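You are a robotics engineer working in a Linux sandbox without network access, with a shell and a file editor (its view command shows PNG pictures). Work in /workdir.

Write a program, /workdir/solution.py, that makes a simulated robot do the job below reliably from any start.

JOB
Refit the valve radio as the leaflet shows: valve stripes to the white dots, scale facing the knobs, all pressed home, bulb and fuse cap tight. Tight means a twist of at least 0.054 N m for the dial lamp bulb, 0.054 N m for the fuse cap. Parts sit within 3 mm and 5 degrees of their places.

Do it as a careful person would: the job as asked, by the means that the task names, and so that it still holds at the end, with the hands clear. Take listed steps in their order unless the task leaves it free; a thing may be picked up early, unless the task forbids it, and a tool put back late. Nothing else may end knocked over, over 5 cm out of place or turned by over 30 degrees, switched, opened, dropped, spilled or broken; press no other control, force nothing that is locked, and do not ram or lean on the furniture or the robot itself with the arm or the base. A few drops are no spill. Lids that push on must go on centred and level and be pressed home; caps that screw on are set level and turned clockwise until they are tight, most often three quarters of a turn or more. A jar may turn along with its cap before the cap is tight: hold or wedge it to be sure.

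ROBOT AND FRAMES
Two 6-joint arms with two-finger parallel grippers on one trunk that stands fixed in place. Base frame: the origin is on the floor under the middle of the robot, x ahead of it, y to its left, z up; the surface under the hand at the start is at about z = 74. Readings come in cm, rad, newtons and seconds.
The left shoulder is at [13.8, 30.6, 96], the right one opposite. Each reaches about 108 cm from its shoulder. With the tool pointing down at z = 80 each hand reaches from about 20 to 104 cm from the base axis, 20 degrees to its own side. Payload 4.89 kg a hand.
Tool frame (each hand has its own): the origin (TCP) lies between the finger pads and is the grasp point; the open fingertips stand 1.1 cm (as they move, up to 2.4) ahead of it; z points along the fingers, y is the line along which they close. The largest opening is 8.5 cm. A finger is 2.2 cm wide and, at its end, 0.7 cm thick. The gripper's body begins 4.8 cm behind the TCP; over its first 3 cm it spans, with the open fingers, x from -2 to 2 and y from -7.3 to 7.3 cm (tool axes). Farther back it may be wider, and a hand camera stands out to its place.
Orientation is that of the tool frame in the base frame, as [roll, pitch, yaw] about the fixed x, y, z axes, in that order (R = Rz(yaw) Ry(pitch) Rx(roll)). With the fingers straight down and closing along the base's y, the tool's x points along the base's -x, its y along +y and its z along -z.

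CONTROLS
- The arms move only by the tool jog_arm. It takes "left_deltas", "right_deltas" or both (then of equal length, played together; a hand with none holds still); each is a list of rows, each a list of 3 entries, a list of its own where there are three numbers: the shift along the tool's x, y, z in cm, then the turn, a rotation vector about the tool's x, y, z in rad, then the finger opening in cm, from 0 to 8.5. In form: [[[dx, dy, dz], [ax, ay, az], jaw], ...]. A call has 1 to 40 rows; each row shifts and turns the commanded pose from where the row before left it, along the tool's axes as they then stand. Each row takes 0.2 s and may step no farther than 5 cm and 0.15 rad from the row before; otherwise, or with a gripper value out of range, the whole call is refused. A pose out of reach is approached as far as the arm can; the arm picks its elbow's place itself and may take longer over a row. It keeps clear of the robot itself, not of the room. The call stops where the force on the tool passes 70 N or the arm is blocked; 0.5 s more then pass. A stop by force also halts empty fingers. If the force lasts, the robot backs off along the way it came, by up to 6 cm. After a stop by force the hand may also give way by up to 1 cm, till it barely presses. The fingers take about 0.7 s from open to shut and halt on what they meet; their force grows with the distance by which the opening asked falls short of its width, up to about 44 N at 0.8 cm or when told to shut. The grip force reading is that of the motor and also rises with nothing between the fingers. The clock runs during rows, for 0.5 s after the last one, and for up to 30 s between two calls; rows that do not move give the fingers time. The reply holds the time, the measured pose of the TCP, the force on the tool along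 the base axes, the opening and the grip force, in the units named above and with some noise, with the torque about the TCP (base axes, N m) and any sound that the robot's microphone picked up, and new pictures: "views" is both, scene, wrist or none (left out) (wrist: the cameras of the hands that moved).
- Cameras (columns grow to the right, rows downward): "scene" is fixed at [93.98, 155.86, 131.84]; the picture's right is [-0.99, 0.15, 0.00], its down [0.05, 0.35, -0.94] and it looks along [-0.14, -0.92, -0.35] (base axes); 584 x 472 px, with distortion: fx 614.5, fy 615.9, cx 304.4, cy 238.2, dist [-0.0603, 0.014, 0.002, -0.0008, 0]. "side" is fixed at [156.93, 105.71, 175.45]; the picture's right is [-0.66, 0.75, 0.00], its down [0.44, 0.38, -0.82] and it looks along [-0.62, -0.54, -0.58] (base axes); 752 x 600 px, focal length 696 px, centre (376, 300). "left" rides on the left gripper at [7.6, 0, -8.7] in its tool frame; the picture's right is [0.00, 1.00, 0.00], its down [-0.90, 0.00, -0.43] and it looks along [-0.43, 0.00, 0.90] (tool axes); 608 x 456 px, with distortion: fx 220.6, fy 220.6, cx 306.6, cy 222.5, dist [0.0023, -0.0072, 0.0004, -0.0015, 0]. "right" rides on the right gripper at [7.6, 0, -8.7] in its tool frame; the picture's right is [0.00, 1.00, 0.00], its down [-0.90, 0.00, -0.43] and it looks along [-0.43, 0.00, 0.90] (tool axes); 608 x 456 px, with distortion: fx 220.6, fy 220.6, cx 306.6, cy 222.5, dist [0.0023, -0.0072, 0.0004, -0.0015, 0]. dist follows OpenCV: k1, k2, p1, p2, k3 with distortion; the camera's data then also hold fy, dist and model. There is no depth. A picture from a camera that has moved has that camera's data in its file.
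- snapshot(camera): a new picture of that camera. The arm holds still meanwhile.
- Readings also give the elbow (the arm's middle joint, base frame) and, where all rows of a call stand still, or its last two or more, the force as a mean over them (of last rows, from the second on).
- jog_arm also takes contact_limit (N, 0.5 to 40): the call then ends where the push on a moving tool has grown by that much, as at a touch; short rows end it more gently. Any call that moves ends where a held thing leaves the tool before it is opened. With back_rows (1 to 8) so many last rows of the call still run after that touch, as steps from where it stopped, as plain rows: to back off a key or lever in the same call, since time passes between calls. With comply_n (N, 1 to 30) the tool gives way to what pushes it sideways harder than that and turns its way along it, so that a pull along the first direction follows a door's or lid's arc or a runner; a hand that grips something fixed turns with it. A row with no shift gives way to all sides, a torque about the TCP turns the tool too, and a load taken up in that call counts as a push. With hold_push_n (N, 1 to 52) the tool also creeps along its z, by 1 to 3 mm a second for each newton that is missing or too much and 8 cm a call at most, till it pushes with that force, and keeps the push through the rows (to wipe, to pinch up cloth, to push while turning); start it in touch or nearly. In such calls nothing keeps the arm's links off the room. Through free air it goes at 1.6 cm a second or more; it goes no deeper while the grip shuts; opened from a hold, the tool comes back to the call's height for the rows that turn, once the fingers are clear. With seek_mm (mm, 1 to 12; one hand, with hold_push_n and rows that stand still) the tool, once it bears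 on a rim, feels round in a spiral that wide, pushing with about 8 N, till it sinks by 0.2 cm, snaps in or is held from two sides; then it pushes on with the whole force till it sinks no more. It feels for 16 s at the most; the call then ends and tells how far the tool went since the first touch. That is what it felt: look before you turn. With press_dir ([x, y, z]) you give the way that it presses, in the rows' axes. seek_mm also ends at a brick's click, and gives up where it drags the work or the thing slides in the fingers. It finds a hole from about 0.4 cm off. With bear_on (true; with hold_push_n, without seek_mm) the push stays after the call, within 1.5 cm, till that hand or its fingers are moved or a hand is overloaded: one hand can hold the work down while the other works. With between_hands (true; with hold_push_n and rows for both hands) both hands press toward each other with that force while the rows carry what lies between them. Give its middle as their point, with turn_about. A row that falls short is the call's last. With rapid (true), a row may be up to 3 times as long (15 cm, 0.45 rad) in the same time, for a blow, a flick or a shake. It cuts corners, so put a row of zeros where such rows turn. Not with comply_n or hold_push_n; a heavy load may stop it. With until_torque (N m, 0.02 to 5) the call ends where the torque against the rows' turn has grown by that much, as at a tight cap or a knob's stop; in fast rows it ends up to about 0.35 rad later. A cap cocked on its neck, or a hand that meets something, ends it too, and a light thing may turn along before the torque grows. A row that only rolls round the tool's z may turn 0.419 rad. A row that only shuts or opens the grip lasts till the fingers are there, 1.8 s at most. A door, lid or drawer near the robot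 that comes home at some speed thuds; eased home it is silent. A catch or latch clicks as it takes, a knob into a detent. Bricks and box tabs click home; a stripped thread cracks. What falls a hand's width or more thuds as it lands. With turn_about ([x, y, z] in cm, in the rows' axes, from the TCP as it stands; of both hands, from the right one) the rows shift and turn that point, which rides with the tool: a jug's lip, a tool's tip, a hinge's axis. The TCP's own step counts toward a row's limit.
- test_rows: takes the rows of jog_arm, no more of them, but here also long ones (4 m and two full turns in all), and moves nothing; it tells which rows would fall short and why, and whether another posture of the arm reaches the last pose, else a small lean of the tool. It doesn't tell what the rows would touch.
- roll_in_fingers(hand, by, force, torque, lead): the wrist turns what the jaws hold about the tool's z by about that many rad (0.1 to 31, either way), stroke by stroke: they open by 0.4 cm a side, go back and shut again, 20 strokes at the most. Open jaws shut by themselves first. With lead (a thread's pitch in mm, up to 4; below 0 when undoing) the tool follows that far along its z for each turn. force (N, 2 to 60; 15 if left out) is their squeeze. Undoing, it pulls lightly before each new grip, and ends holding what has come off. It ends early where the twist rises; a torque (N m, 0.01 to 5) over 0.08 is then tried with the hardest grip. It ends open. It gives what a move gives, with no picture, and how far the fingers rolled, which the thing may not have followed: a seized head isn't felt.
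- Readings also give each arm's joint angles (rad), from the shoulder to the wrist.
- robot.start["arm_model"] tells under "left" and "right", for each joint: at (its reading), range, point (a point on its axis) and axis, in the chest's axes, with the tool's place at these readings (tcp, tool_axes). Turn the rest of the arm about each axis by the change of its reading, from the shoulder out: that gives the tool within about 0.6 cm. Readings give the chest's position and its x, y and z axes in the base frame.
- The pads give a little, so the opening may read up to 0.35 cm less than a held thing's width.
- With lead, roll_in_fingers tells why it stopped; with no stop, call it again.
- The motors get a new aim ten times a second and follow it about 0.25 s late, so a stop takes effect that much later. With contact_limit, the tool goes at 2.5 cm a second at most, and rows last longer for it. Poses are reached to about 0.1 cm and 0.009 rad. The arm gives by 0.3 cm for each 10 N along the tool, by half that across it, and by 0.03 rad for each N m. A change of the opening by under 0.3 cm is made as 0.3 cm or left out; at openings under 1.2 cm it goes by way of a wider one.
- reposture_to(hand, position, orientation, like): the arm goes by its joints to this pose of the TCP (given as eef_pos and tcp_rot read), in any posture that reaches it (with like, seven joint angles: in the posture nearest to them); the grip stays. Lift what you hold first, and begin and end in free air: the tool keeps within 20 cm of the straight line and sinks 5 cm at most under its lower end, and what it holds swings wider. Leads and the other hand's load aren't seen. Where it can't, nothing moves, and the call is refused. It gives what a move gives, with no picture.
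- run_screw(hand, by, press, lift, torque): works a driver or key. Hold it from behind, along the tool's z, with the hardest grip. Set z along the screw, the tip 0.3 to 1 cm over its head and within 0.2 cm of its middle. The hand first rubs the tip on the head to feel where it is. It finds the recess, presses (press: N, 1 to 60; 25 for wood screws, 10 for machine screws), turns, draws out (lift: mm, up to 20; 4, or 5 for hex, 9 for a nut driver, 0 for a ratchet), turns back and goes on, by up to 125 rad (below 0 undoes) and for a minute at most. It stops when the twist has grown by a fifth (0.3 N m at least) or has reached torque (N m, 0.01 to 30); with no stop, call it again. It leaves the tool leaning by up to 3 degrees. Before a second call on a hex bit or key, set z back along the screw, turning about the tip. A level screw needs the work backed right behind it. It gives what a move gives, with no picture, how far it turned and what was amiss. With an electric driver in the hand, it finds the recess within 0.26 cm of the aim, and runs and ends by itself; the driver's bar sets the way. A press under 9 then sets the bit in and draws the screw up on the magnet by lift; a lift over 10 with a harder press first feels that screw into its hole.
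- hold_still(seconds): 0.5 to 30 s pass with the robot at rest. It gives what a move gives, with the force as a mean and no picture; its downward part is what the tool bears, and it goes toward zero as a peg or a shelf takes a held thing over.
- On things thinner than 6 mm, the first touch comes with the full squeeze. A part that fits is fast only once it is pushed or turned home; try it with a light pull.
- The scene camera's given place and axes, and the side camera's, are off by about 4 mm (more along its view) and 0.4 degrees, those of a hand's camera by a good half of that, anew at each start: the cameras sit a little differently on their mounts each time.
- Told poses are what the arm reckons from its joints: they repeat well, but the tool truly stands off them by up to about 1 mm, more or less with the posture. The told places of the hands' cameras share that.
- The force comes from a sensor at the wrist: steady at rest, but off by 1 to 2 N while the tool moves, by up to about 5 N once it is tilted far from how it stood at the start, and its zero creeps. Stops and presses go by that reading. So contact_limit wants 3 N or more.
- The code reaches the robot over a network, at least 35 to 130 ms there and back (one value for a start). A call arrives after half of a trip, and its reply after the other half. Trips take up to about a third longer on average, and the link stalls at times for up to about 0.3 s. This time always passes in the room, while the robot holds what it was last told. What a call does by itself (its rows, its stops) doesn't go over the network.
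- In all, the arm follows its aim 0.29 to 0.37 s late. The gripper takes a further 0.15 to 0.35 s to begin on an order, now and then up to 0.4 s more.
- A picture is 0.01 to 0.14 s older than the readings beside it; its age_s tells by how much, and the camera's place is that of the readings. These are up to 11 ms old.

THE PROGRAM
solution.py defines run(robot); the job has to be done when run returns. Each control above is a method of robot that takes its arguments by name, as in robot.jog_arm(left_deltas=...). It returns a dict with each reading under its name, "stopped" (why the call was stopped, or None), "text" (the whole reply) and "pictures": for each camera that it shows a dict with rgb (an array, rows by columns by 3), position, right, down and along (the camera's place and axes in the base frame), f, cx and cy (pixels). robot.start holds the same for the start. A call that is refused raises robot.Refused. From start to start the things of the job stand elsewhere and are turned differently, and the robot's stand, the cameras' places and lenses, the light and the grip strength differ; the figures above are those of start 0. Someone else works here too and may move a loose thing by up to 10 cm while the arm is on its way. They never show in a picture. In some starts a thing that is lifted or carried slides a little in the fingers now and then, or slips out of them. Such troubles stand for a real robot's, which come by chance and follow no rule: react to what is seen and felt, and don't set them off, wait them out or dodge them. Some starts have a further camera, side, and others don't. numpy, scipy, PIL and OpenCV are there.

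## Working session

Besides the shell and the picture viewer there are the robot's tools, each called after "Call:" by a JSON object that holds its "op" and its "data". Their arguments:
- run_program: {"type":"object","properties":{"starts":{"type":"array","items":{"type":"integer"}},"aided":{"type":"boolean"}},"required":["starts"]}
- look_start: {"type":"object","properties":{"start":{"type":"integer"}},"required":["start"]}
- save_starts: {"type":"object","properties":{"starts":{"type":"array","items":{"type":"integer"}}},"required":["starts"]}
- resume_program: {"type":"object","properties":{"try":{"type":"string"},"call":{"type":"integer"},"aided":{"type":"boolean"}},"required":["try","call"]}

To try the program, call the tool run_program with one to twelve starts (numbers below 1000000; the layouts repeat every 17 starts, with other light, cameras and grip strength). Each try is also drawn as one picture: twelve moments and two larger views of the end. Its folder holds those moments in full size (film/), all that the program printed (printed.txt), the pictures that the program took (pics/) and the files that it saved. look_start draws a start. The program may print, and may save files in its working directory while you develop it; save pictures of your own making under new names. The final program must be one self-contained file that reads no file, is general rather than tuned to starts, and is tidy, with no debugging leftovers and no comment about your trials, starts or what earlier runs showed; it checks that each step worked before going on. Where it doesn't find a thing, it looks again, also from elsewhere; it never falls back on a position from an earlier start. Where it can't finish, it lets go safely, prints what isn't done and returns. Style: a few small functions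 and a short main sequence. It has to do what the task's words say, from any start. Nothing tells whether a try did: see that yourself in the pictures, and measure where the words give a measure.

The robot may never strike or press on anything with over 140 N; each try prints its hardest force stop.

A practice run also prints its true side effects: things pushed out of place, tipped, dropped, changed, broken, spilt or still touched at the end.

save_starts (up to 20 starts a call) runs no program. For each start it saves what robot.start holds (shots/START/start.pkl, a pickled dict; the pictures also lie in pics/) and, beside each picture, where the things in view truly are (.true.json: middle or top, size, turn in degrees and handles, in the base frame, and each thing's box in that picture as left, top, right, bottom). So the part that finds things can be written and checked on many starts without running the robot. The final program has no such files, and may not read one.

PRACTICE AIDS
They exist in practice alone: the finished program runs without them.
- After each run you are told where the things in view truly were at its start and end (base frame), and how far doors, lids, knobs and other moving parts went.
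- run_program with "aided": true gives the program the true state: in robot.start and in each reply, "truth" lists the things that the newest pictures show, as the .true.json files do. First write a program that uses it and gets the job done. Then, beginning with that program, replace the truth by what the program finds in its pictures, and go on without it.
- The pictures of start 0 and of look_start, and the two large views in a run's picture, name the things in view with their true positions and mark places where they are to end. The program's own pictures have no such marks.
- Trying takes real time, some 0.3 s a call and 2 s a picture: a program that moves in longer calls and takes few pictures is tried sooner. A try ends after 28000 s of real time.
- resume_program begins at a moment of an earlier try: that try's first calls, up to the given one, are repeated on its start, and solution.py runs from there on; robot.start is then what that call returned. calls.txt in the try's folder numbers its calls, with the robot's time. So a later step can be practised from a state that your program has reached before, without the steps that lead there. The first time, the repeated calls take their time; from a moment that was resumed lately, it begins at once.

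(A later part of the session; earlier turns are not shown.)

```bash
cd /workdir && cat src/45_finding.py src/50_solids.py
```

```text
# ---------------------------------------------------------------- finding parts

def set_down(kind, T, level):
    """T moved up or down till the part touches the level."""
    return shift(z=level - min(apply(T, piece)[:, 2].min() for piece in kind.pieces)) @ T


def lying(kind, x, y, level, yaw, roll=0.0):
    """The pose of a part that lies with its middle over (x, y) and its top toward yaw; at roll 0 its -y side is down."""
    dip = 0.03 if kind.pins and not kind.square and kind.half[0] < 1.42 else 0.0
    return set_down(kind, flat(x, y, 0, yaw) @ turn(Y * (np.pi / 2 + dip)) @ turn(Z * (np.pi / 2 + roll)) @ shift(z=-kind.height / 2), level)


def middle_of(kind, T):
    return apply(T, Z * kind.height / 2)


def is_upright(T):
    return bool(T[2, 2] > 0.9)


def is_on_end(T):
    return bool(abs(T[2, 2]) > 0.9)


def upended(kind, T):
    """The pose with the part's ends swapped."""
    return T @ shift(z=kind.height) @ turn(X * np.pi)


def lying_look(kind, z):
    """Bare metal is much like the table and counts little."""
    width, length, look = 2 * min(kind.half), kind.height, []
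    coloured = [band for band in kind.bands if band[0] != METAL]
    for materials, low, high in kind.bands:
        inside = area((low + high - length) / 2, 0, max(high - low - 0.7, 0.4), max(width - 0.9, 0.4))
        look.append((materials, z, inside, 0.2 if materials == METAL else 1 / len(coloured)))
    for materials, low, high in coloured:
        look.append((materials, z, border((low + high - length) / 2, 0, high - low + 1.6, 2 * max(kind.half) + 1.4), -1 / len(coloured)))
    return look + [("brass ochre wood", z, area(0.6 - length / 2, 0, 0.6, 1.4), 0.15 * bool(kind.pins))]


def standing_look(kind, foot):
    rounds = [(materials, round(foot + kind.height - 0.4), radius) for materials, radius in kind.top]
    rounds += [(materials, round(foot + (low + high) / 2), min(kind.half) / 2) for materials, low, high in kind.bands[:1]]
    return ([(materials, z, disc(0, 0, radius), 1 / len(rounds)) for materials, z, radius in rounds]
            + [(materials, z, disc(0, 0, max(kind.half) + 1), -1 / len(rounds)) for materials, z, _ in rounds])


def likeness(views, kind, T, solids=()):
    """How much the pictures show the part's materials where it would be. A side that hardly shows counts little."""
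    skins = [(materials, disc(0, 0, radius) + Z * (kind.height - 0.1), Z) for materials, radius in kind.top if is_upright(T)]
    skins += [(materials, disc(0, 0, radius) + Z * PIN * bool(kind.pins), -Z) for materials, radius in kind.foot if T[2, 2] < -0.9]
    for materials, low, high in [(kind.skin, 0.2, kind.height - 0.2)] if kind.skin and not is_on_end(T) else kind.bands:
        normals = lathe([(0, 1)] * 4)
        skins.append((materials, normals * (*kind.half, 0) + Z * np.repeat(np.linspace(low + 0.4, high - 0.4, 4), 32)[:, None], normals))
    sums = np.full((len(skins), 2), 1e-6)
    for view in views:
        eye = apply(inverse(T), view.camera[:3, 3])
        for row, (materials, points, normals) in zip(sums, skins):
            pixels = view.project(apply(T, points))
            weights = (dot(unit(eye - points), normals) - 0.4).clip(0) * view.shows(pixels) / len(points)
            weights *= in_sight(view, apply(T, points) + 0.2 * Z, solids)
            row += weights @ odds_of(colour_odds(view.tones(pixels)), materials), weights.sum()
    trust = (sums[:, 1] / max(len(views), 1) / 0.05).clip(0, 1)
    return float(np.prod((0.03 + 0.96 * sums[:, 0] / sums[:, 1]) ** (trust / max(trust.sum(), 1))))


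def best_views(views, point, count, solids=()):
    """The views that show the point nearest and most from above."""
    cube = point + 2 * corners(*[(-1, 1)] * 3)
    near = sorted(views, key=lambda view: np.linalg.norm((view.camera[:3, 3] - point) * [1.4, 1.4, 1]))
    showing = (view for view in near if view.shows(view.project(cube)).mean() > 0.6 and in_sight(view, point[None] + 0.7 * Z, solids))
    return list(itertools.islice(showing, count))


def refit(views, kind, T, solids=(), rolling=True):
    """Refines the pose of a resting part, and rates it from 0 to 1."""
    middle = middle_of(kind, T)
    views = best_views(views, middle, 3, solids)
    if not views:
        return T, 0.0
    centre, spins = shift(*middle), rolling and len(kind.pins) > 1 and not kind.square and not is_on_end(T)
    place = lambda n, view=None: nudged(centre, n) @ inverse(centre) @ T @ turn(Z * n[3] * spins)
    turns = kind.square or not is_on_end(T)
    n, share = fit_edges(views, kind.pieces, place, (1.0, 1.0, 0.3 if turns else 1e-4, 0.5), (6, 3.5, 2, 2), solids)
    return place(n), share * likeness(views, kind, place(n), solids)


def is_missing(view, kind, T, solids=()):
    """Whether the picture shows neither the part's colours nor its edges at T, though it should."""
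    if not best_views([view], middle_of(kind, T), 1, solids) or 0.3 < likeness([view], kind, T, solids) < 1:
        return False
    return fit_flat([view], kind.pieces, T, (3, 2), solids, (0.05, 0.05, 0.01))[1] < 0.4


def guesses(chart, kind, floor, has_room):
    """Rough poses of the part wherever the chart looks like it. floor(points) gives the level that a part rests on there."""
    levels = floor(plane_points(np.eye(4), chart.xs, chart.ys))
    flat_ones, upright_ones = [], []
    for level in np.unique(levels[np.isfinite(levels)]):
        allowed, weight = levels == level, 1.0 if level == TABLE_Z else 0.75
        for half, roll in {kind.half[0]: np.pi / 2, kind.half[1]: 0.0}.items() if kind.bands else ():
            look, roll = lying_look(kind, round(2 * (level + (1.4 if kind.square else 1) * half)) / 2), roll if kind.square else 0.6
            flat_ones += [(weight * score, lying(kind, x, y, level, yaw, roll))
                          for score, x, y, yaw in chart.match(look, compass(24), 10, 2.5, allowed)]
        if min(kind.half) > 0.9:
            upright_ones += [(score, shift(x, y, level)) for score, x, y, _ in chart.match(standing_look(kind, level), [0], 4, 2.5, allowed)]
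    best = lambda found: [T for score, T in sorted(found, key=lambda item: -item[0]) if score > 0.15 and has_room(T)]
    return best(flat_ones)[:6] + best(upright_ones)[:2 if kind.bands else 4]


def resting(kind, yaws):
    """The poses in which the part may come to rest on the level z = 0, with its middle over the origin."""
    sides = {kind.half[0]: np.pi / 2, kind.half[1]: 0.0}.values()
    ends = [turn(Z * yaw) for yaw in (yaws[:len(yaws) // 2] if kind.square else [0]) if kind.foot]
    return [lying(kind, 0, 0, 0, yaw, roll) for roll in sides for yaw in yaws], ends + [upended(kind, T) for T in ends]


def edge_field(view):
    """The picture's edges as vectors of twice their normal's angle, at most of length one."""
    smooth = cv2.GaussianBlur(np.sqrt(view.rgb / view.hand.grey + 0.05).astype(np.float32), (0, 0), 0.8)
    x, y = (cv2.Sobel(smooth, -1, *order) / 8 for order in ((1, 0), (0, 1)))
    field = np.dstack([dot(x, x) - dot(y, y), 2 * dot(x, y)]) / (dot(x, x) + dot(y, y) + 0.02 ** 2)[..., None]
    return cv2.GaussianBlur(field * (view.hidden == 0)[..., None], (0, 0), 0.8)


def outline_guesses(chart, kind, floor, has_room):
    """Rough poses of a fallen part wherever its outline lies on the pictures' edges."""
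    grid = plane_points(np.eye(4), chart.xs, chart.ys).reshape(-1, 3)
    grid[:, 2] = floor(grid)
    grid, found = grid[np.isfinite(grid[:, 2])], []
    fields = [edge_field(view) for view in chart.views]
    for poses in resting(kind, compass(36)):
        scores, weights = np.zeros((len(poses), len(grid))), np.full(len(grid), 1.0)
        for view, field in zip(chart.views, fields):
            middle = view.on_level([view.centre * (1, 0.7)], TRAY_Z)[0]
            near = (np.linalg.norm(grid - middle, axis=1) < 20) & view.shows(view.project(grid))
            weights += near
            for score, T in zip(scores, poses):
                points, normals = outline(view, kind.pieces, shift(*middle) @ T, 2 * np.sqrt(kind.height))
                pixels = view.project((grid[near, None] + apply(T, points)).astype(np.float32))
                doubled = np.c_[normals[:, 0] ** 2 - normals[:, 1] ** 2, 2 * normals.prod(1)]
                quarters = np.array_split(dot(sample(field, pixels), doubled), 4, axis=1)
                score[near] += sum(np.sqrt(quarter.sum(1).clip(0) / max(len(points), 8)) for quarter in quarters)
        if poses:
            found += itertools.islice(filter(has_room, peaks(grid, scores / weights, poses)), 12)
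    return found


def peaks(grid, scores, poses):
    """The best of the poses at the best points of the grid, which lie well apart."""
    best = scores.max(0)
    for _ in range(60):
        k = best.argmax()
        yield shift(*grid[k]) @ poses[scores[:, k].argmax()]
        best[np.linalg.norm(grid - grid[k], axis=1) < 1.2] = -1


def swung(kind, T, angle):
    """The pose turned about the upright through the middle of the part's first band."""
    centre = shift(*apply(T, Z * sum(kind.bands[0][1:]) / 2))
    return centre @ turn(Z * angle) @ inverse(centre) @ T


def turned_round(kind, T):
    """The other poses that have nearly the same coloured body."""
    if is_on_end(T):
        return [T @ turn(Z * a) for a in (0.4, 0.8, 1.2, 1.6, 2.0, 2.4, 2.8)[:7 if kind.symmetry == 2 else 3]] if kind.square and kind.pins else []
    if not kind.bands or len(kind.bands) > 1 and kind.bands[1][0] != METAL:
        return []
    return [swung(kind, T, a) for a in compass(2 if kind.bands[0][2] > 5 else 16 if kind.height > 5 else 8)[1:]]


def taper(views, T):
    """Above zero if the lying bulb's glass looks narrower toward its top than toward its base."""
    points = plane_points(aimed(apply(T, 1.9 * Z), Z, T[:3, 2]), np.linspace(-1.5, 1.5, 61), np.linspace(-1, 1, 41))
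    amber = [odds_of(colour_odds(view.tones(view.project(points))), "amber gold ochre") for view in views]
    return -sum(cv2.moments(odds)["nu12"] for odds in amber)


def best_fit(views, kind, T, solids=()):
    """The best refined (pose, rating) among T and its turned forms. Where both ends look alike, pins or taper decide."""
    views = best_views(views, middle_of(kind, T), 3, solids)
    if likeness(views, kind, T, solids) < 0.2:
        return T, 0.0
    T, rating = max((refit(views, kind, other, solids) for other in [T] + turned_round(kind, T)), key=lambda fit: fit[1])
    T, rating = max((T, rating), refit(views, kind, T, solids), key=lambda fit: fit[1])
    if kind.symmetry > 1 and not is_on_end(T):
        pins = lambda T: max(pin_edges(views, kind, T @ turn(Z * roll)) for roll in ((0,) if kind.square else compass(12)[:6]))
        T = max(T, refit(views, kind, swung(kind, T, np.pi), solids)[0], key=pins)
    if kind is KINDS["bulb"] and not is_upright(T) and taper(views, T) < 0:
        T = swung(kind, T, np.pi)
    return T, rating


def stripe_roll(views, T, solids=()):
    """The turn about a valve's axis that brings its -y side to the white stripe, or None if no view shows the stripe."""
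    angles = compass(180)
    normals = np.stack([np.sin(angles), -np.cos(angles), 0 * angles], -1)
    points = 1.43 * normals + np.array([1.7, 2.0, 2.3, 2.6])[:, None, None] * Z
    best = (0.25, None)
    for view in views:
        pixels, rays = view.project(apply(T, points)), unit(apply(inverse(T), view.camera[:3, 3]) - points)
        facing = dot(rays, normals)
        seen = (facing > 0.2) & (facing < 0.93) & view.shows(pixels) & in_sight(view, apply(T, points).reshape(-1, 3), solids).reshape(facing.shape)
        tones = view.tones(pixels)
        light = cv2.blur(tones[..., 0] - abs(tones[..., 1:]).sum(-1) / 2, (3, 1))
        ridge = (light - np.maximum(np.roll(light, 6, 1), np.roll(light, -6, 1))) * seen
        ridge = np.sort(ridge, 0)[:3].mean(0)
        best = max(best, (ridge.max(), angles[ridge.argmax()]), key=lambda item: item[0])
    return best[1]


def pin_edges(views, kind, T):
    """How much more of the pins' outline lies on edges than chance would have it."""
    score = 0.0
    for view in views:
        points, normals = outline(view, kind.pieces, T, 1.5)
        on_pins = (points[:, 2] < PIN - 0.1) & (np.hypot(*points[:, :2].T) < 1.1)
        pixels = view.project(apply(T, points[on_pins]))
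        edges, weights = nearest_edges(view, pixels, normals[on_pins], 2)
        score += (weights * np.exp(-dot(edges - pixels, normals[on_pins]) ** 2) - 0.35).sum()
    return score


def pin_roll(views, kind, T):
    """The turn about a round part's axis at which its pins meet the most edges, or None if they hardly show."""
    found = []
    for roll in compass(24)[:24 // kind.symmetry]:
        place = lambda n, view=None: T @ flat(n[0], n[1], 0, roll + n[2])
        n = fit_edges(views, kind.pieces[:1] + kind.pieces[-len(kind.pins):], place, (0.05, 0.05, 0.2), (3, 2))[0]
        found.append((pin_edges(views, kind, place(n)), roll + n[2]))
    score, roll = max(found)
    return roll if score > 2 else None


# ---------------------------------------------------------------- what the hand must keep clear of

HOVER = 6.0


def block(T, x, y, z, rounding=0.0):
    """A box with these spans in the frame T, its upright edges rounded."""
    spans = np.array([x, y, z], float)
    return T @ shift(*spans.mean(1)), np.ptp(spans, axis=1) / 2, rounding


def post(T, x, y, radius, top):
    return block(T, (x - radius, x + radius), (y - radius, y + radius), (0, top), radius)


def slab(T, width, depth):
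    """A flat thing that rests on the table and has its top's middle at T."""
    return block(T, (-width / 2, width / 2), (-depth / 2, depth / 2), (TABLE_Z - 2 - T[2, 3], 0))


def body(kind, T):
    x, y = np.maximum(kind.half, 1.42) if len(kind.bands) > 1 else kind.half
    return block(T, (-x, x), (-y, y), (0, kind.height), 0 if kind.square else x)


def deck_solids(deck):
    return ([slab(deck, 35, 22.5), block(deck, (-16.2, -10.1), (1.9, 8.5), (0, 5.1)), post(deck, *FUSE_HOLDER, 1.0, 2.0),
             post(deck, *LAMP_HOLDER, 0.7, 2.1)] + [post(deck, *shaft, 0.7, 1.4) for shaft in SHAFTS]
            + [post(deck, VALVE_X[name], VALVE_Y, 1.75, 1.0) for name in ("mixer", "amplifier")]
            + [block(deck, (x - 0.55, x + 0.55), (9.25, 10.75), (0, 4.4)) for x in (-6.8, 12.8)])


def distances(solids, points, reach=8.0):
    """The signed distance from each point to the nearest solid; right only up to reach."""
    cloud = np.ascontiguousarray(points.reshape(-1, 3).T, np.float32)
    nearest = np.minimum(cloud[2] - TABLE_Z, reach)
    low, high = cloud.min(1, initial=1e3) - reach, cloud.max(1, initial=-1e3) + reach
    for T, half, rounding in solids:
        extent = abs(T[:3, :3]) @ half
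        if (T[:3, 3] + extent > low).all() and (T[:3, 3] - extent < high).all():
            local = inverse(T).astype(np.float32)
            x, y, z = abs(local[:3, :3] @ cloud + local[:3, 3:]) - np.float32(half - (rounding, rounding, 0))[:, None]
            side = np.sqrt(x.clip(0) ** 2 + y.clip(0) ** 2) + np.maximum(x, y).clip(None, 0) - np.float32(rounding)
            nearest = np.minimum(nearest, np.sqrt(side.clip(0) ** 2 + z.clip(0) ** 2) + np.maximum(side, z).clip(None, 0))
    return nearest.reshape(points.shape[:-1])


def finger_balls(opening):
    """Rows of x, y, z and radius in the tool frame that cover the two fingers' ends."""
    y, tip = opening / 2, fingertip(opening)
    points = np.r_[corners((-1.1, 1.1), (y, y + 0.72), tip - np.array([0, 0.5, 1.1, 1.9, 2.8, 3.7])),
                   corners((0,), (y, y + 0.72), (tip,)), corners((-0.8, 0.8), (y + 1.38,), tip - np.array([0.6, 1.2, 2.0, 3.0]))]
    return np.c_[np.r_[points, points * [1, -1, 1]], np.full(2 * len(points), 0.06)]


def hand_balls(opening):
    """The same for the rest of the gripper, with a margin."""
    y, tip = opening / 2, fingertip(opening)
    links = [(x, *place, 1.05) for x, start, end in ((1.05, (y + 0.75, tip - 4.5), (1.4, -8.4)), (0.5, (y + 2.55, tip - 5.1), (6.1, -7.4)))
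             for place in np.linspace(start, end, 4)]
    half = np.array(links + [(0.5, 2.0, -7.6, 1.7), (0.5, 0, -7.6, 1.7), (0, 4.0, -9.5, 2.2)])
    return np.concatenate([half * (a, b, 1, 1) for a in (1, -1) for b in (1, -1)]
                          + [[(8.4, 0, -10.2, 2.8), (5, 0, -11.3, 2.3), (-3.6, 0, -10.2, 2.6), (0, 0, -11.8, 4.3), (0, 0, -15.5, 4.6),
                              (0, 0, -19.5, 5.2)]])


def gripper_balls(opening):
    return np.r_[finger_balls(opening), hand_balls(opening)]


def part_balls(kind, T):
    """Balls that cover a part at T."""
    radius = min(kind.half) * (1.4 if kind.square else 1.1) + 0.2
    along = lambda low, high: np.linspace(low, high, int((high - low) / 1.5) + 2)
    across = along(-kind.half[0], kind.half[0]) if kind.half[0] > radius else (0,)
    centres = corners(across, (0,), along(min(radius, kind.height / 2), max(kind.height - radius, kind.height / 2)))
    return np.c_[apply(T, centres), np.full(len(centres), radius)]


def clearance(solids, tools, balls):
    """For a stack of tool poses, how far the balls stay from the solids."""
    centres = balls[:, :3] @ tools[:, :3, :3].transpose(0, 2, 1) + tools[:, None, :3, 3]
    return (distances(solids, centres) - balls[:, 3]).min(1)


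def arm_clearance(solids, side, tools):
    """The same for the arm's links, whose room counts less; below zero also where a pose is out of reach."""
    joints, reachable = backward(side, tools)
    elbow, end, first, second = forward(side, joints)[1]
    beside = elbow + first - end
    links = ((shoulder(side) + first - end, beside, 8.6, (0.7, 0.85)), (elbow, beside, 8.6, (0.3, 1.0, 1.4)),
             (elbow, end, 4.6, (0.3, 0.42, 0.54, 0.66, 0.77)), (elbow, end, 6.2, (0.87, 1.03)),
             (end, first, 4.6, (-0.2, 0.3, 0.65, 1.0)), (first, second, 4.6, (-0.15, 0.5, 1.1)), (second, tools[:, :3, 3], 4.6, (-0.1,)))
    centres, radii = zip(*[(A + (B - A) * share, radius) for A, B, radius, shares in links for share in shares])
    return np.where(reachable, 0.4 * (distances(solids, np.stack(centres, 1), 12) - radii).min(1), -1.0)


def way_out(tools):
    """The steepest way up along which the pads slide off what is between them."""
    return unit(Z - tools[..., :3, 1] * tools[..., 2, 1, None])


def backed_off(tools, distance):
    moved = tools.copy()
    moved[..., :3, 3] += way_out(tools) * distance
    return moved


def corner_clearance(solids, tools, opening):
    """How far the solids' sharp top corners, which may fit between the balls, stay from the fingers."""
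    points = np.concatenate([apply(T, patch(0, 0, 2 * x, 2 * y) + z * Z) for T, (x, y, z), rounding in solids if not rounding])
    local = (points - tools[:, None, :3, 3]) @ tools[:, :3, :3]
    local[..., 1] = abs(local[..., 1])
    inner = shift(0, opening / 2, 400 + fingertip(opening))
    finger = [block(inner, (-1.1, 1.1), (0, 0.72), (-3.7, 0)), block(inner, (-0.8, 0.8), (0, 1.38), (-3.7, -0.6))]
    return distances(finger, local + 400 * Z).min(1) - 0.1


def approach_clearance(solids, side, tools, opening):
    """The least clearance on the way down to each pose."""
    if not len(tools):
        return np.zeros(0)
    least = np.minimum(arm_clearance(solids, side, tools), arm_clearance(solids, side, backed_off(tools, HOVER)))
    for distance in (0, 0.8, 2.0, 4.0, HOVER):
        clear = least > -0.2
        if not clear.any():
            break
        moved = backed_off(tools[clear], distance)
        least[clear] = np.minimum(least[clear], clearance(solids, moved, gripper_balls(opening)))
        if distance < 1:
            least[clear] = np.minimum(least[clear], corner_clearance(solids, moved, opening))
    return least
```

```bash
cd /workdir && cat src/55_planning.py src/60_bench.py
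```

```text
# ---------------------------------------------------------------- choosing grasps

@dataclass(eq=False)
class Part:
    name: str
    place: tuple  # on the deck
    home: float  # the height of its foot over the deck once it is in
    depth: float  # how far it goes down from where a miss would stop it
    free: float  # how far above home it is clear of its seat
    touch: float  # the force, in N, that tells of a miss
    pressed: bool = True  # whether it has to be pressed home
    T: np.ndarray = None  # its pose, while it is found and not in the hand
    rating: float = 0.0  # how well the pictures bore that pose out
    roll_known: bool = False
    screwed: float = 0.0  # how far it has been turned in its thread
    tried: tuple = ()  # the tool poses that were used on it
    cleared: tuple = ()  # the parts that were moved out of its way
    fallen: bool = False  # whether it may rest in any pose
    fitted: bool = False

    @property
    def kind(self):
        return KINDS[self.name]

    @property
    def middle(self):
        return middle_of(self.kind, self.T)


@dataclass(eq=False)
class Grasp:
    hold: np.ndarray  # the tool's pose in the part's frame
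    width: float
    slack: float  # room on each side while the fingers come and go
    cost: float
    firm: bool  # good for pushing the part home
    goal: np.ndarray = None  # where the part is to go
    origin: np.ndarray = None  # the tool's pose when the part was taken


def contact_heights(kind, axis, hold):
    """The heights on the part, 0.1 apart, at which the pads bear on it."""
    tip = fingertip(kind.widths[axis])
    half = min(kind.half[1 - axis], 1.5)
    across = np.arange(0.1 - half, half, 0.2) if kind.square else (-0.2, 0, 0.2)
    along = np.arange(*kind.grip, 0.1)
    x, _, ahead = apply(inverse(hold), corners(across, (0,), along)).T
    return along[((abs(x) < 1.1) & (ahead < tip) & (ahead > tip - 3.7)).reshape(-1, len(along)).sum(0) >= 3]


@functools.lru_cache(None)
def holds(kind, axis):
    """Tool poses that close along y on the part's width along that axis, with their cost, firmness and family.

    A valve's base is good enough for moving it about."""
    width, found = kind.widths[axis], []
    base = kind.bands[0][2] if len(kind.bands) > 1 else 0.0
    wanted = min(2.6, 0.8 * (kind.grip[1] - max(kind.grip[0], base + 0.3)))
    for tilt, camera in itertools.product((0, 15, 30, 40, 50, 60, 75, 90, 110, 130, 145), (0, 1)):
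        places = itertools.product(np.linspace(*kind.grip, 11 if base else 7), (-1.3, -1.0, -0.6, -0.3, 0.0, 0.25, 0.45, 0.7, 1.1, 1.9))
        for z, depth in places if tilt else [(z, 0) for z in np.arange(*kind.grip, 0.2)]:
            hold = shift(z=z) @ turn(Y * np.radians(tilt)) @ turn(X * np.pi) @ turn(Z * np.pi * camera) @ shift(z=depth - fingertip(width))
            heights, lowest = contact_heights(kind, axis, hold), apply(hold, finger_balls(width)[:, :3])[:, 2].min()
            length, on_base = 0.1 * len(heights), (heights < base + 0.25).any()
            cost = 3 * max(0, 1 - length / wanted) - 0.1 * length + 0.8 * min(tilt / 57, 1.6) ** 2 + 0.03 * lowest + 0.1 * abs(hold[0, 3])
            if length > 0.45:
                found.append((hold, cost + 1.5 * on_base, length > 0.55 * wanted and tilt <= 60 and not on_base,
                              1000 * tilt + 100 * camera + int(12 * lowest / kind.height + 20)))
    columns = [np.array(column) for column in zip(*found)]
    palm = hand_balls(width)
    free = clearance([body(kind, shift(z=100))], shift(z=100) @ columns[0], palm[abs(palm[:, 1]) < 1]) > 0
    return [column[free] for column in columns]


@functools.lru_cache(None)
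def end_holds(kind):
    """The same for pinching the part from end to end, which is only good for laying it down elsewhere."""
    found = [(aimed(Z * kind.height / 2, -X, Y * camera) @ shift(side, 0, depth - fingertip(kind.height)), 4 - depth + abs(side), False, camera)
             for camera, side, depth in itertools.product((1, -1), (0, 0.4, -0.4), (0.3, 0.6, 0.9))]
    return [np.array(column) for column in zip(*found)]


def rolls(part):
    """The turns about the part's axis at which the fingers may close on it, each with the axis along which they close."""
    kind, up = part.kind, np.arctan2(part.T[2, 1], part.T[2, 0])
    if kind.square:
        found = [(0, 1), (np.pi, 1)] + [(np.pi / 2, 0), (-np.pi / 2, 0)] * (kind.half[0] < 4)
    else:
        found = [(roll, 1) for roll in (compass(24) if is_on_end(part.T) else up + np.radians((0, -10, 10, -20, 20)))]
    if kind.pins and kind.height < 7.5 and not is_on_end(part.T):
        found += [(up + lean, 2) for lean in np.radians((0, -15, 15, -30, 30, -42, 42, -54, 54))]
    return found


def strain(joints):
    """A cost for postures near the ends of the elbow's and the wrist's ranges."""
    bend, roll = joints[:, 2], abs(joints[:, 5])
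    return 2 * (0.6 - bend).clip(0) + 8 * (bend - 2.48).clip(0) + 0.05 * roll ** 2 + 5 * (roll - 2.7).clip(0)


def staleness(part, tools):
    """A cost for tool poses like those used on the part before, so that a failed attempt isn't just repeated."""
    return sum(2.5 * (np.linalg.norm(tools[:, :3, 3] - T[:3, 3], axis=1) < 1.0) * (tools[:, :3, 2] @ T[:3, 2] > 0.97) for T in part.tried)


def grasps(solids, side, part):
    """The ways to take the part where it is."""
    found = []
    for roll, axis in rolls(part):
        stack, costs, firm, family = holds(part.kind, axis) if axis < 2 else end_holds(part.kind)
        stack, width = turn(Z * roll) @ stack, part.kind.widths[axis]
        tools = part.T @ stack
        joints, usable = backward(side, tools)
        costs = costs + strain(joints) / 2 + (tools[:, 2, 1] / 0.35) ** 2 + staleness(part, tools)
        usable &= (tools[:, 2, 2] < -0.45) & (abs(tools[:, 2, 1]) < 0.4) & (joints[:, 2] < 2.6)
        usable[usable] = clearance(solids, tools[usable], finger_balls(width)[::6]) > 0
        left, best = np.flatnonzero(usable), {}
        for slack, penalty in ((0.7, 0.0), (0.4, 0.3), (0.2, 1.2)):
            room = approach_clearance(solids, side, tools[left], width + 2 * slack)
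            for i, free in zip(left[room > 0], room[room > 0]):
                cost = costs[i] + penalty + 4 * max(0, 0.2 - free)
                if family[i] not in best or cost < best[family[i]].cost:
                    best[family[i]] = Grasp(stack[i], width, slack, cost, firm[i])
            left = left[room < 0.1]
        found += best.values()
    return found


def pairings(solids, side, part, options, goals, goal_costs=0.0):
    """The grasps, each with a goal at which the hand has room to let go, the best first."""
    if not options or not len(goals):
        return
    tools = (np.array(goals)[None] @ np.array([grasp.hold for grasp in options])[:, None]).reshape(-1, 4, 4)
    joints, reachable = backward(side, tools)
    costs = (np.array([grasp.cost for grasp in options])[:, None] + goal_costs + np.zeros(len(goals))).ravel()
    costs += strain(joints) + staleness(part, tools)
    widths = np.repeat([grasp.width for grasp in options], len(goals))
    order = np.argsort(costs)
    order, weighed = order[(reachable & (tools[:, 2, 2] < -0.45))[order]], 0
    for batch in np.array_split(order, len(order) // 300 + 1):
        room = np.full(len(batch), -1.0)
        for width in set(widths[batch]):
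            chosen = (widths[batch] == width) & (clearance(solids, tools[batch], finger_balls(width)[::6]) > 0)
            room[chosen] = approach_clearance(solids, side, tools[batch[chosen]], width + 0.8)
            weighed += max(chosen.sum(), 30)
        totals = costs[batch] + 2 * (0.5 - room).clip(0)
        for k in np.argsort(totals):
            if room[k] > 0:
                yield replace(options[batch[k] // len(goals)], goal=goals[batch[k] % len(goals)], cost=totals[k])
        if weighed > 6000:
            break


# ---------------------------------------------------------------- what is known about the bench

def leaflet_parts():
    """The parts in the leaflet's order."""
    plugged = lambda name, place, free=1.65: Part(name, place, -1.25, 1.25, free, 8)
    return ([plugged("aerial", (-15.0, 9.5), 5.6), Part("scale", (3.0, 10.0), 0.0, 4.3, 4.8, 2.2)]
            + [plugged("coil can", PLATES[1]), plugged("coil can", PLATES[2]), plugged("capacitor", PLATES[0])]
            + [Part("bulb", LAMP_HOLDER, 2.0, 0.8, 0.8, 2.5, False)]
            + [plugged(name, (VALVE_X[name], VALVE_Y)) for name in ("detector", "output", "rectifier", "mixer", "amplifier")]
            + [Part("screening can", (VALVE_X[name], VALVE_Y), 0.05, 1.0, 6.6, 8) for name in ("mixer", "amplifier")]
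            + [Part("fuse", FUSE_HOLDER, 0.2, 1.8, 2.3, 2.5, False), plugged("plug", (-7.5, -8.0))]
            + [Part("fuse cap", FUSE_HOLDER, 1.9, 1.5, 2.0, 2.5, False)] + [Part("knob", shaft, 0.4, 1.35, 1.7, 10) for shaft in SHAFTS])


FIXTURES = {"deck": (DECK_LOOK, DECK_MARKS, DECK_Z, 35.0, 22.5), "rack": (RACK_LOOK, RACK_MARKS, RACK_Z, 18.0, 30.0),
            "tray": (TRAY_LOOK, TRAY_MARKS, TRAY_Z, 18.0, 30.0), "spare": (SPARE_LOOK, SPARE_MARKS, TRAY_Z, 15.0, 28.0),
            "leaflet": (LEAFLET_LOOK, LEAFLET_MARKS, TABLE_Z, 42.0, 0.1)}


class Bench:
    """The poses of the fixtures (the spare tray belongs to another job), of the parts and of what the hand carries."""

    def __init__(self, hand):
        self.hand, self.parts, self.frames = hand, leaflet_parts(), {}
        self.bystanders, self.mirages, self.surveys, self.rim, self.scores = [], [], 0, None, {}
        self.load, self.grasp = None, None

    def solids(self, *without):
        found = self.bystanders + [body(part.kind, part.T) for part in self.parts if part.T is not None and part not in without]
        for name, T in self.frames.items():
            if name == "leaflet":
                found.append(block(T @ LEAFLET_SHEET, (-21.5, 21.5), (0, 30.5), (-3, 0.5)))
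            else:
                found += deck_solids(T) if name == "deck" else [slab(T, *FIXTURES[name][3:])]
        return found

    def is_holding(self):
        left = "left the tool" in self.hand.stopped
        return self.load is not None and not left and self.hand.opening > max(self.grasp.width - 0.35, self.grasp.width / 2)

    def covers(self, name, points, margin=0.0):
        local = abs(apply(inverse(self.frames[name]), points))
        return (local[..., 0] < FIXTURES[name][3] / 2 + margin) & (local[..., 1] < FIXTURES[name][4] / 2 + margin)

    def floor(self, points):
        """The level on which a part would rest at each point; not a number where none can be."""
        levels = np.where(np.any([self.covers(name, points, 24) for name in ("deck", "rack", "tray")], 0), TABLE_Z, np.nan)
        for name in set(self.frames) - {"leaflet"}:
            levels[self.covers(name, points)] = np.nan if name == "spare" else FIXTURES[name][2]
        if "leaflet" in self.frames:
            local = apply(inverse(self.frames["leaflet"]), points)
            levels[(abs(local[..., 0]) < 21) & (local[..., 1] > 0) & (local[..., 1] < 30)] = np.nan
        return levels

    def on_table(self, point):
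        """Whether the point lies among the things that the table was seen to bear, or just beside a fixture."""
        local = (np.r_[self.rim[:, 0], [point[:2]]] @ self.frames["deck"][:2, :2]).T
        among = all(row[:-1].min() <= row[-1] <= row[:-1].max() for row in local)
        return among or any(self.covers(name, point, 2.5) for name in self.frames)

    def free_spots(self, part):
        """A few points, on the table and on the rack, with room to lay a part down."""
        grid = apply(self.frames["deck"], area(0, 0, 80, 80, 1.5))
        grid = grid[[cv2.pointPolygonTest(self.rim, tuple(point), True) > 2 for point in grid[:, :2].tolist()]] * (1, 1, 0) + TABLE_Z * Z
        room = distances(self.solids(part), grid + 8 * Z, 20).clip(0, 8) / 4 + self.elbow_room(part, grid)
        room -= 0.3 * (np.linalg.norm((grid - shoulder(self.hand.side))[:, :2], axis=1) - 80).clip(0)
        spots = []
        for point in grid[np.argsort(-room)][:np.sum(room > 5)]:
            if len(spots) < 4 and all(np.linalg.norm(point - spot) > 7 for spot in spots):
                spots.append(point)
        return spots + [apply(self.frames["rack"], RACK_FLAT)]

    def elbow_room(self, part, points):
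        return distances([(shift(z=50) @ T, half, rounding) for T, half, rounding in self.solids(part)], points + 51.5 * Z, 8)

    def stands(self, part):
        """The poses in which the trays hold such a part."""
        rack, tray = self.frames["rack"], self.frames["tray"]
        places = {"knob": KNOB_PLACES, "screening can": CAN_PLACES, "fuse cap": [CAP_PLACE]}.get(part.name, [])
        holes = [AERIAL_HOLE] if part.name == "aerial" else RACK_HOLES + [PLUG_HOLE] * (part.name == "plug") if part.kind.pins else []
        sunk = {"fuse": [shift(*FUSE_PLACE, -1.4)], "bulb": [shift(*BULB_HOLE, -0.9)],
                "scale": [flat(*SCALE_PLACE, 0, -np.pi / 2)]}.get(part.name, [])
        return [rack @ shift(*hole, -PIN) for hole in holes] + [tray @ T for T in sunk + [shift(*place, 0) for place in places]]

    def seats(self, part):
        return [self.frames["deck"] @ flat(*part.place, part.home, roll) for roll in compass(part.kind.symmetry or 24)]

    def has_room(self, part, T, squeeze=0.8):
        """Whether the part could be at T without lying in the other things, its support aside."""
        radius = min(part.kind.half)
        axis = apply(T, np.outer(np.linspace(min(PIN + radius, part.kind.height / 2), part.kind.height - radius, 5), Z))
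        return distances(self.solids(part), axis + Z * (1.5 * is_upright(T) + max(0, 0.2 - squeeze))).min() > radius - squeeze

    def balance(self, views):
        """Takes the white balance from the table round the fixtures, where it is a little shaded."""
        points = np.concatenate([apply(self.frames[name], border(0, 0, *np.add(FIXTURES[name][3:], margin)))
                                 for name in ("deck", "rack", "tray") for margin in (6, 9)]) * (1, 1, 0) + TABLE_Z * Z
        self.hand.grey = 1.1 * bench_grey(views, points[self.floor(points) == TABLE_Z])

    def find_fixtures(self, chart, names):
        """Tells whether all of them are known afterwards."""
        points = plane_points(np.eye(4), chart.xs, chart.ys)
        for name in names:
            look, marks, z = FIXTURES[name][:3]
            allowed = ~np.any([self.covers(other, points, 5) for other in set(self.frames) - {name}] + [points[..., 2] > 0], 0)
            if name == "spare":
                allowed &= self.covers("rack", points, 20)
            score, x, y, yaw = chart.match(look, compass(90), allowed=allowed)[0]
            T, share = fit_flat(chart.views, marks, flat(x, y, z, yaw))
            self.scores[name] = score, share
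            if score > (0.35 if name in ("leaflet", "spare") else 0.55):
                self.frames[name] = T
        return set(names) <= set(self.frames)

    def find_bystanders(self, chart):
        """Whatever stands on the spare tray."""
        if "spare" in self.frames:
            points = plane_points(np.eye(4), chart.xs, chart.ys)
            taken = (chart.odds(TRAY_Z + 1, "wood") < 0.4) & self.covers("spare", points, -2.0)
            for contour in cv2.findContours(taken.astype(np.uint8), cv2.RETR_EXTERNAL, cv2.CHAIN_APPROX_NONE)[0]:
                middle, size, angle = cv2.minAreaRect(points[contour[:, 0, 1], contour[:, 0, 0], :2].astype(np.float32))
                x, y = np.array(size) / 2 + 0.3
                if len(contour) > 8:
                    self.bystanders.append(block(flat(*middle, TRAY_Z, np.radians(angle)), (-x, x), (-y, y), (0, 6), 0.7 * min(x, y)))

    def track(self, view):
        """Brings the near fixtures' poses in line with a new picture."""
        solids = self.solids()
        if self.load:
            solids.append(body(self.load.kind, view.tool @ inverse(self.grasp.hold)))
        for name in set(self.frames) - {"leaflet"}:
            if self.covers(name, view.tool[:3, 3], 7):
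                T, share = fit_flat([view], FIXTURES[name][1], self.frames[name], (5, 3, 2, 2), solids, (0.1, 0.1, 0.004))
                if share > 0.5:
                    for part in self.parts:
                        if part.fitted and name == "deck":
                            part.T = T @ inverse(self.frames[name]) @ part.T
                    self.frames[name] = T

    def find_parts(self, parts, chart, least):
        """Looks for the parts where they are expected, and for the rest all over the chart. The surest finds count first."""
        before = {part: part.T for part in parts}
        for part in parts:
            part.T = None
        for guessing, limit in ((False, 0.45), (True, least)):
            found = []
            for part in {part.name: part for part in sorted(parts, key=lambda part: part.fallen) if part.T is None}.values():
                expected = [(before[twin], twin.rating) for twin in parts if twin.name == part.name and chart.holds(before[twin])]
                poses = [T for T in self.stands(part) if chart.holds(T)] + [T for T, _ in expected]
                if guessing or not part.fallen:
                    found += self.ratings(part, chart.views, self.more_poses(part, chart, poses) if guessing else poses, expected)
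            for rating, name, T in sorted(found, key=lambda item: -item[0] * 0.7 ** self.doubts(*item[1:])):
                part = next((part for part in parts if part.name == name and part.T is None), None)
                if part and rating > limit and self.has_room(part, T):
                    part.T, part.rating = T, rating
        for part, T in before.items():
            part.roll_known &= T is not None and part.T is not None and is_upright(T) and gap(T, part.T)[0] < 0.5
            if part.roll_known and not part.kind.square:
                part.T = part.T @ turn(Z * yaw_of(inverse(part.T) @ T))

    def more_poses(self, part, chart, poses):
        """The poses, and guesses from the chart. A fallen part may also be upside down, or have dropped onto a seat."""
        kind, has_room = part.kind, lambda T: self.has_room(part, T, 1.2)
        poses = poses + guesses(chart, kind, self.floor, has_room)
        if part.fallen:
            poses += outline_guesses(chart, kind, self.floor, has_room)
            poses += [upended(kind, T) for T in poses if kind.foot]
            poses += [self.seats(twin)[0] @ shift(z=0.4) for twin in self.parts if twin.name == part.name and kind.top]
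        return poses

    def ratings(self, part, views, poses, expected):
        """(rating, name, refined pose) for each pose. Poses that parts seldom take count less, and expected ones more."""
        found, solids = [], self.solids(part)
        for T, rating in (best_fit(views, part.kind, T, solids) for T in poses if self.has_room(part, T, 1.2)):
            if not any(gap(T, stand)[0] < 0.7 for stand in self.stands(part)):
                rating *= 0.95 if not is_upright(T) and self.floor(middle_of(part.kind, T)) == TABLE_Z else 0.8
            trust = max([0.2] + [trust for other, trust in expected if gap(T, other)[0] < 0.5 and T[:3, 2] @ other[:3, 2] > 0.98])
            found.append((min(1.0, rating * (1 + 0.8 * (trust - 0.2))), part.name, T))
        return found

    def doubts(self, name, T):
        """How often a close look did not bear out such a part there."""
        return sum(name == other and gap(T, place)[0] < 3 for other, place in self.mirages)
```

```bash
cd /workdir && cat src/65_looking.py src/80_main.py
```

```text
# ---------------------------------------------------------------- getting about and looking

def swing(side, A, B, step=4.5):
    """Poses from A (left out) to B with all joints turning evenly."""
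    start, end = backward(side, np.array([A, B]))[0]
    along = lambda count: list(forward(side, np.linspace(start, end, count + 1))[0])
    rough = along(12)
    distance, angle = np.max([gap(P, Q) for P, Q in zip(rough, rough[1:])], 0)
    return along(int(12.5 * max(distance / step, angle * 32 / step)) + 1)[1:-1] + [B]


def raised(side, T, height):
    """T lifted to at least this height, and drawn toward the shoulder as far as the arm's reach demands."""
    inward = unit((shoulder(side) - T[:3, 3]) * (1, 1, 0))
    poses = np.array([shift(*max(0, height - T[2, 3]) * (Z + slope * inward)) @ T for slope in (0, 0.15, 0.3, 0.5, 0.8, 1.2, 2.0)])
    return poses[backward(side, poses)[1].argmax()]


def travel(bench, goal):
    """Moves the hand to the goal by the lowest way that leaves it and its load some room, or else by the roomiest."""
    hand, solids, ways = bench.hand, bench.solids(), []
    balls = gripper_balls(hand.opening if bench.load else hand.jaw)
    if bench.load:
        balls = np.r_[balls, part_balls(bench.load.kind, inverse(bench.grasp.hold))]
    near = bench.load or gap(hand.tool, goal)[0] < 3
    for height in (0, 86, 90, 94, 98, 103, 110, 118) if near else (TALL + 2, 91, 94, 98, 103, 110, 118):
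        A, B = raised(hand.side, hand.tool, height), raised(hand.side, goal, height)
        legs = lambda step: [between(hand.tool, A, step), swing(hand.side, A, B, step), between(B, goal, step)]
        path = np.array([hand.tool] + sum(legs(1.5), []))
        room = np.minimum(clearance(solids, path, balls), arm_clearance(solids, hand.side, path))
        run = 0.2 * np.r_[0, np.cumsum(np.linalg.norm(np.diff(path[:, :2, 3], axis=0), axis=1))]
        lack = (np.minimum(1.2, np.minimum(room[0] + run, room[-1] + run[-1] - run) - 0.15) - room).max()
        if lack <= 0 or room.min() > 0:
            ways.append((lack, [T for leg in legs(4.5) for T in leg + leg[-1:] * (len(leg) > 1)]))
        if lack <= 0:
            break
    if not ways:
        raise OutOfReach("there is no clear way for the arm")
    if not hand.play(min(ways, key=lambda way: way[0])[1]):
        raise Trouble(f"the arm was stopped on its way ({hand.stopped})")


def look_at(bench, point, offset):
    """Takes a picture of the point from about point + offset."""
    hand, eye = bench.hand, point + offset
    outward = unit((eye - shoulder(hand.side)) * (1, 1, 0))
    choices = list(itertools.product((0, 2, 4, 7, 11, 16, 22), (0, 2, 5, 9), np.radians((0, 20, 35, 50)), compass(12)))
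    tools = np.array([shift(*eye - back * outward + up * Z) @ turn(np.cross(outward, Z) * tilt) @ turn(Z * yaw) @ turn(X * np.pi)
                      for back, up, tilt, yaw in choices]) @ shift(*-CAMERA[:3, 3])
    x, y, z = (inverse(tools @ CAMERA) @ np.r_[point, 1])[:, :3].T
    joints = backward(hand.side, np.r_[tools, [hand.tool]])[0]
    costs = (np.array([back + 0.7 * up for back, up, _, _ in choices]) + 5 * np.hypot(x / z, y / z + 0.25)
             + 1.2 * abs(joints[:-1] - joints[-1]).max(1))
    usable = (abs(x) < 0.6 * z) & (y > -0.6 * z) & (y < 0.05 * z) & (arm_clearance(bench.solids(), hand.side, tools) > 1.1)
    usable[usable] = clearance(bench.solids() + [slab(shift(z=TALL - 1.5), 400, 400)], tools[usable], gripper_balls(8.5)) > 1.5
    if not usable.any():
        raise OutOfReach("the camera can't get there")
    hand.jaw = 8.5
    travel(bench, tools[np.flatnonzero(usable)[costs[usable].argmin()]])
    return hand.look()


def look_down(hand, x, y, facing=X):
    """Takes a picture from so high up that nothing on the bench is in the way."""
    goal = aimed((x, y, 116), -Z, -facing)
    hand.line(shift(z=max(0, 116 - hand.tool[2, 3])) @ hand.tool)
    hand.play(swing(hand.side, hand.tool, goal) + [goal])
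    return hand.look()


def overview(hands):
    """Finds the fixtures, and gives the bench with the arm that is nearer to the rack. The other arm is put aside."""
    bench, views = Bench(hands[0]), []
    for spots in (((48, 32), (78, 36)), ((60, 60), (70, 15))):
        views += [look_down(hand, x, y * hand.side) for hand in sorted(hands, key=lambda hand: abs(hand.tool[1, 3])) for x, y in spots]
        for hand in hands:
            hand.grey = 0.93 * bench_grey([view for view in views if view.hand is hand], area(70, 30 * hand.side, 50, 60, 1.0) + TABLE_Z * Z)
        if bench.find_fixtures(Chart(views, (70, 0), 85, 0.5), ("deck", "rack", "tray")):
            break
    else:
        raise Trouble("the radio and its trays are not all in sight")
    bench.hand, idle = sorted(hands, key=lambda hand: np.linalg.norm(bench.frames["rack"][:3, 3] - shoulder(hand.side)))
    idle.play(swing(idle.side, idle.tool, aimed((28, 48 * idle.side, 115), -Z, -X)))
    views, middle = [view for view in views if view.hand is bench.hand], bench.frames["deck"][:3, 3]
    for angles in ((0.9, -0.9), (1.8, -1.8)):
        views += [look_down(bench.hand, *middle[:2], heading(angle)) for angle in angles]
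        bench.balance(views)
        if bench.find_fixtures(Chart(views, middle, 60, 0.5), ("leaflet",)):
            return bench
    raise Trouble("the leaflet is not in sight")


def calibrate(bench):
    """Finds how the camera sits on the hand, from three differently turned looks at the deck."""
    hand, deck, views = bench.hand, bench.frames["deck"], []
    inward = unit((shoulder(hand.side) - deck[:3, 3]) * (1, 1, 0))
    for yaw in (-1.7, 0, 1.7):
        tools = np.array([aimed(deck[:3, 3] + inward * back + Z * (13 + back), -Z, apply(turn(Z * yaw), inward)) for back in range(0, 20, 2)])
        room = np.minimum(clearance(bench.solids(), tools, gripper_balls(8.5)) - 1.2, arm_clearance(bench.solids(), hand.side, tools))
        travel(bench, tools[np.argmax(room > 1.2)])
        views.append(hand.look())
    mount = lambda n: shift(*n[3:6]) @ turn(n[6:9])
    place = lambda n, view: view.told @ inverse(mount(n)) @ inverse(view.told) @ nudged(deck, n)
    n, share = fit_edges(views, DECK_MARKS, place, (1, 1, 0.3, 0.3, 0.3, 0.3, 0.005, 0.005, 0.005), (14, 10, 7, 4, 2.5, 2, 2))
    if share < 0.7:
        raise Trouble("the deck does not show clearly enough to measure the camera by it")
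    hand.mount, bench.frames["deck"] = mount(n), nudged(deck, n)


def survey(bench):
    """Looks all round the fixtures, each time from other places, and finds the loose parts."""
    spots = ([("tray", *spot) for spot in ((13, -8), (13, 14), (-12, 18), (-4, -4), (-22, -16))]
             + [("rack", x, y * way) for x, way in ((26, 1), (9, -1), (-9, 1)) for y in (-15, 0, 15)])
    offset = (30, 24, 35)[bench.surveys % 3] * Z + min(bench.surveys, 1) * 5 * heading(2.4 * bench.surveys)
    views = []
    for name, x, y in spots:
        with contextlib.suppress(OutOfReach):
            views.append(look_at(bench, apply(bench.frames[name], (x, y + 2, 0)), offset))
    bench.balance(views)
    chart = Chart(views, bench.frames["deck"][:3, 3], 60, 1 / 3)
    if not bench.surveys:
        bench.find_fixtures(chart, ("rack", "tray", "spare"))
        bench.find_bystanders(chart)
    bench.surveys += 1
    loose = {part: part.T for part in bench.parts if not part.fitted and part is not bench.load}
    bench.find_parts(list(loose), chart, 0.25)
    for part, T in loose.items():
        if part.T is None and T is not None and bench.has_room(part, T):
            part.T = T
    feet = [apply(T, patch(0, 0, *FIXTURES[name][3:])) for name, T in bench.frames.items()]
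    bench.rim = cv2.convexHull(np.float32(np.vstack(feet + [part.middle for part in bench.parts if part.T is not None])[:, :2]))


def find_stripe(bench, part, views):
    """Looks at a standing valve from the sides till its stripe shows."""
    side = -part.T[:3, 1] if part.roll_known else unit((shoulder(bench.hand.side) - part.middle) * (1, 1, 0))
    for angle in (0, 1.9, -1.9, np.pi):
        views.append(look_at(bench, part.middle, Z * 15 + 12 * apply(turn(Z * angle), side)))
        part.T = refit(views, part.kind, part.T, bench.solids(part))[0]
        roll = stripe_roll(views[2:], part.T, bench.solids(part))
        part.T, part.roll_known = part.T @ turn(Z * (roll or 0)), roll is not None
        if part.roll_known:
            return


def inspect(bench, part):
    """Finds the part's pose, and those of its neighbours, from close by; gives the pictures."""
    for _ in range(4):
        if part.T is None:
            survey(bench)
            continue
        expected, middle = part.T, part.middle
        across = np.cross(Z, unit((middle - shoulder(bench.hand.side)) * (1, 1, 0)))
        views = [look_at(bench, middle, 20 * Z + side * across) for side in (-5.5, 5.5)]
        bench.track(views[1])
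        bench.find_parts([part], Chart(views, middle, 16, 0.25), max(0.3, 0.42 - 0.04 * bench.doubts(part.name, expected)))
        if part.T is not None and np.linalg.norm(part.middle - middle) < 2.5:
            break
        bench.mirages.append((part.name, expected))
    else:
        raise Trouble("it does not show clearly")
    for other in bench.parts:
        if other.T is not None and other is not part and not other.fitted and np.linalg.norm(other.middle - part.middle) < 11:
            T, rating = best_fit(views, other.kind, other.T, bench.solids(other))
            other.T = T if rating > 0.45 and not is_upright(T) else other.T
    if part.kind.square or not part.kind.symmetry:
        part.roll_known = True
    elif is_upright(part.T) and part.kind.symmetry == 1:
        find_stripe(bench, part, views)
    elif not is_upright(part.T):
        roll = pin_roll(views, part.kind, part.T) if part.kind.symmetry == 2 else None
        part.T, part.roll_known = part.T @ turn(Z * (roll or 0)), roll is not None
    return views


# ---------------------------------------------------------------- making a part fast, and the main sequence

def press_home(bench, part):
    """Presses on the part's top with shut fingers, lightly where it only has to be felt."""
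    hand, tools = bench.hand, (from_above(bench, part, part.kind.height, 0.0, tilt=tilt) for tilt in (0, 0.15, 0.3))
    tool = next((tool for tool in tools if tool is not None), None)
    if tool is None:
        raise Trouble("the hand has no room over it")
    hand.line(shift(z=max(0.0, tool[2, 3] + 2.5 - hand.tool[2, 3])) @ hand.tool)
    hand.grip(0.0)
    travel(bench, shift(z=2.5) @ tool)
    hover(hand, shift(z=1.3) @ tool)
    snaps = hand.snaps
    height, _ = ease_down(hand, tool[2, 3], 12 if part.pressed else 5)
    if part.pressed and height < 1.0:
        height, _ = ease_down(hand, tool[2, 3], 45)
    hand.line(shift(z=3) @ tool, 1.0)
    if hand.snaps == snaps and not -0.4 < height < 0.22:
        raise Trouble("it does not sit home")


def final_twist(hand, width):
    """Turns on slowly; tells whether the measured twist got well over what counts as tight."""
    hand.tare()
    hand.grip(width - 0.3)
    for _ in range(16):
        hand.play([hand.tool @ turn(Z * 0.03)] * 2)
        if hand.torque[2] - hand.zero[1][2] > 0.1:
            return True
    return False


def screw_tight(bench, part):
    """Screws in the part that rests on its holder, in strokes as long as the room round it allows."""
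    hand, kind, width = bench.hand, part.kind, part.kind.widths[0]
    for stroke in (2.6, 2.0, 1.5, 1.1, 0.7):
        tool = from_above(bench, part, kind.grip[1] - 0.9, width + 1.0, np.arange(-0.1, stroke + 0.6, 0.15))
        if tool is not None:
            break
    else:
        raise Trouble("the hand has no room to turn it")
    hand.jaw = width + 1.2
    travel(bench, shift(z=HOVER) @ tool)
    if likeness([hand.look()], kind, bench.seats(part)[0]) < 0.15:
        raise Trouble("it does not stand on its holder")
    if not hand.line(tool, 1.0, rest=1, contact_limit=6):
        raise Trouble("the fingers met something on their way down")
    hand.settle(tool)
    hand.jaw, tight = width + 0.9, False
    for _ in range(int(34 / stroke)):
        part.screwed += hand.roll(stroke)
        tight = bool(hand.stopped) and part.screwed > 6 and final_twist(hand, width)
        if tight or hand.stopped:
            break
        hand.grip(width + 0.9)
        hand.line(shift(z=hand.tool[2, 3] - tool[2, 3]) @ tool, rest=1)
    hand.grip(width + 1.0)
    hand.line(shift(z=HOVER) @ hand.tool, 2.0)
    if not tight:
        raise Trouble("it did not get tight")


def recover(bench):
    """Gets the hand empty and clear after a step went wrong."""
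    hand, part = bench.hand, bench.load
    hand.play([hand.tool])
    if bench.is_holding():
        move = hole_move(bench, part, [bench.grasp])
        with contextlib.suppress(Trouble):
            if move:
                deliver(bench, move, False, away=np.zeros(3))
        if bench.is_holding():
            put_back(bench)
    elif part:
        part.T, part.fallen, bench.load = lying(part.kind, *hand.tool[:2, 3], TABLE_Z, 0), True, None
    hand.line(backed_off(hand.tool, max(0.0, 86 - hand.tool[2, 3])), 1.5)


def make_fast(bench, part, snapped):
    if part.name in ("bulb", "fuse cap"):
        screw_tight(bench, part)
    elif not snapped:
        press_home(bench, part)


def fit(bench, part):
    """Takes the part to its place step by step, and recovers from what goes wrong on the way."""
    troubles = 0
    for _ in range(20):
        try:
            if bench.load:
                recover(bench)
            snaps = bench.hand.snaps
            if advance(bench, part):
                make_fast(bench, part, bench.hand.snaps > snaps)
                part.fitted = True
                return
        except Trouble as trouble:
            print(f"{part.name}: {trouble}")
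            troubles += 1
            with contextlib.suppress(Trouble):
                recover(bench)
                if troubles % 3 == 0:
                    survey(bench)
    raise Trouble(f"the {part.name} could not be fitted")


def withdraw(bench):
    """Sets down what the hand still holds, and lifts it clear."""
    hand = bench.hand
    if bench.is_holding():
        ease_down(hand, TABLE_Z, 3)
        let_go(bench, None)
    hand.line(raised(hand.side, hand.tool, 100))


def run(robot):
    bench = None
    try:
        bench = overview([Hand(robot, "left"), Hand(robot, "right")])
        calibrate(bench)
        survey(bench)
        for part in bench.parts:
            fit(bench, part)
    except Trouble as trouble:
        print(f"Stopped: {trouble}.")
    if bench:
        with contextlib.suppress(Trouble):
            withdraw(bench)
    print("Not fitted:", ", ".join(part.name for part in (bench.parts if bench else leaflet_parts()) if not part.fitted) or "nothing")
```

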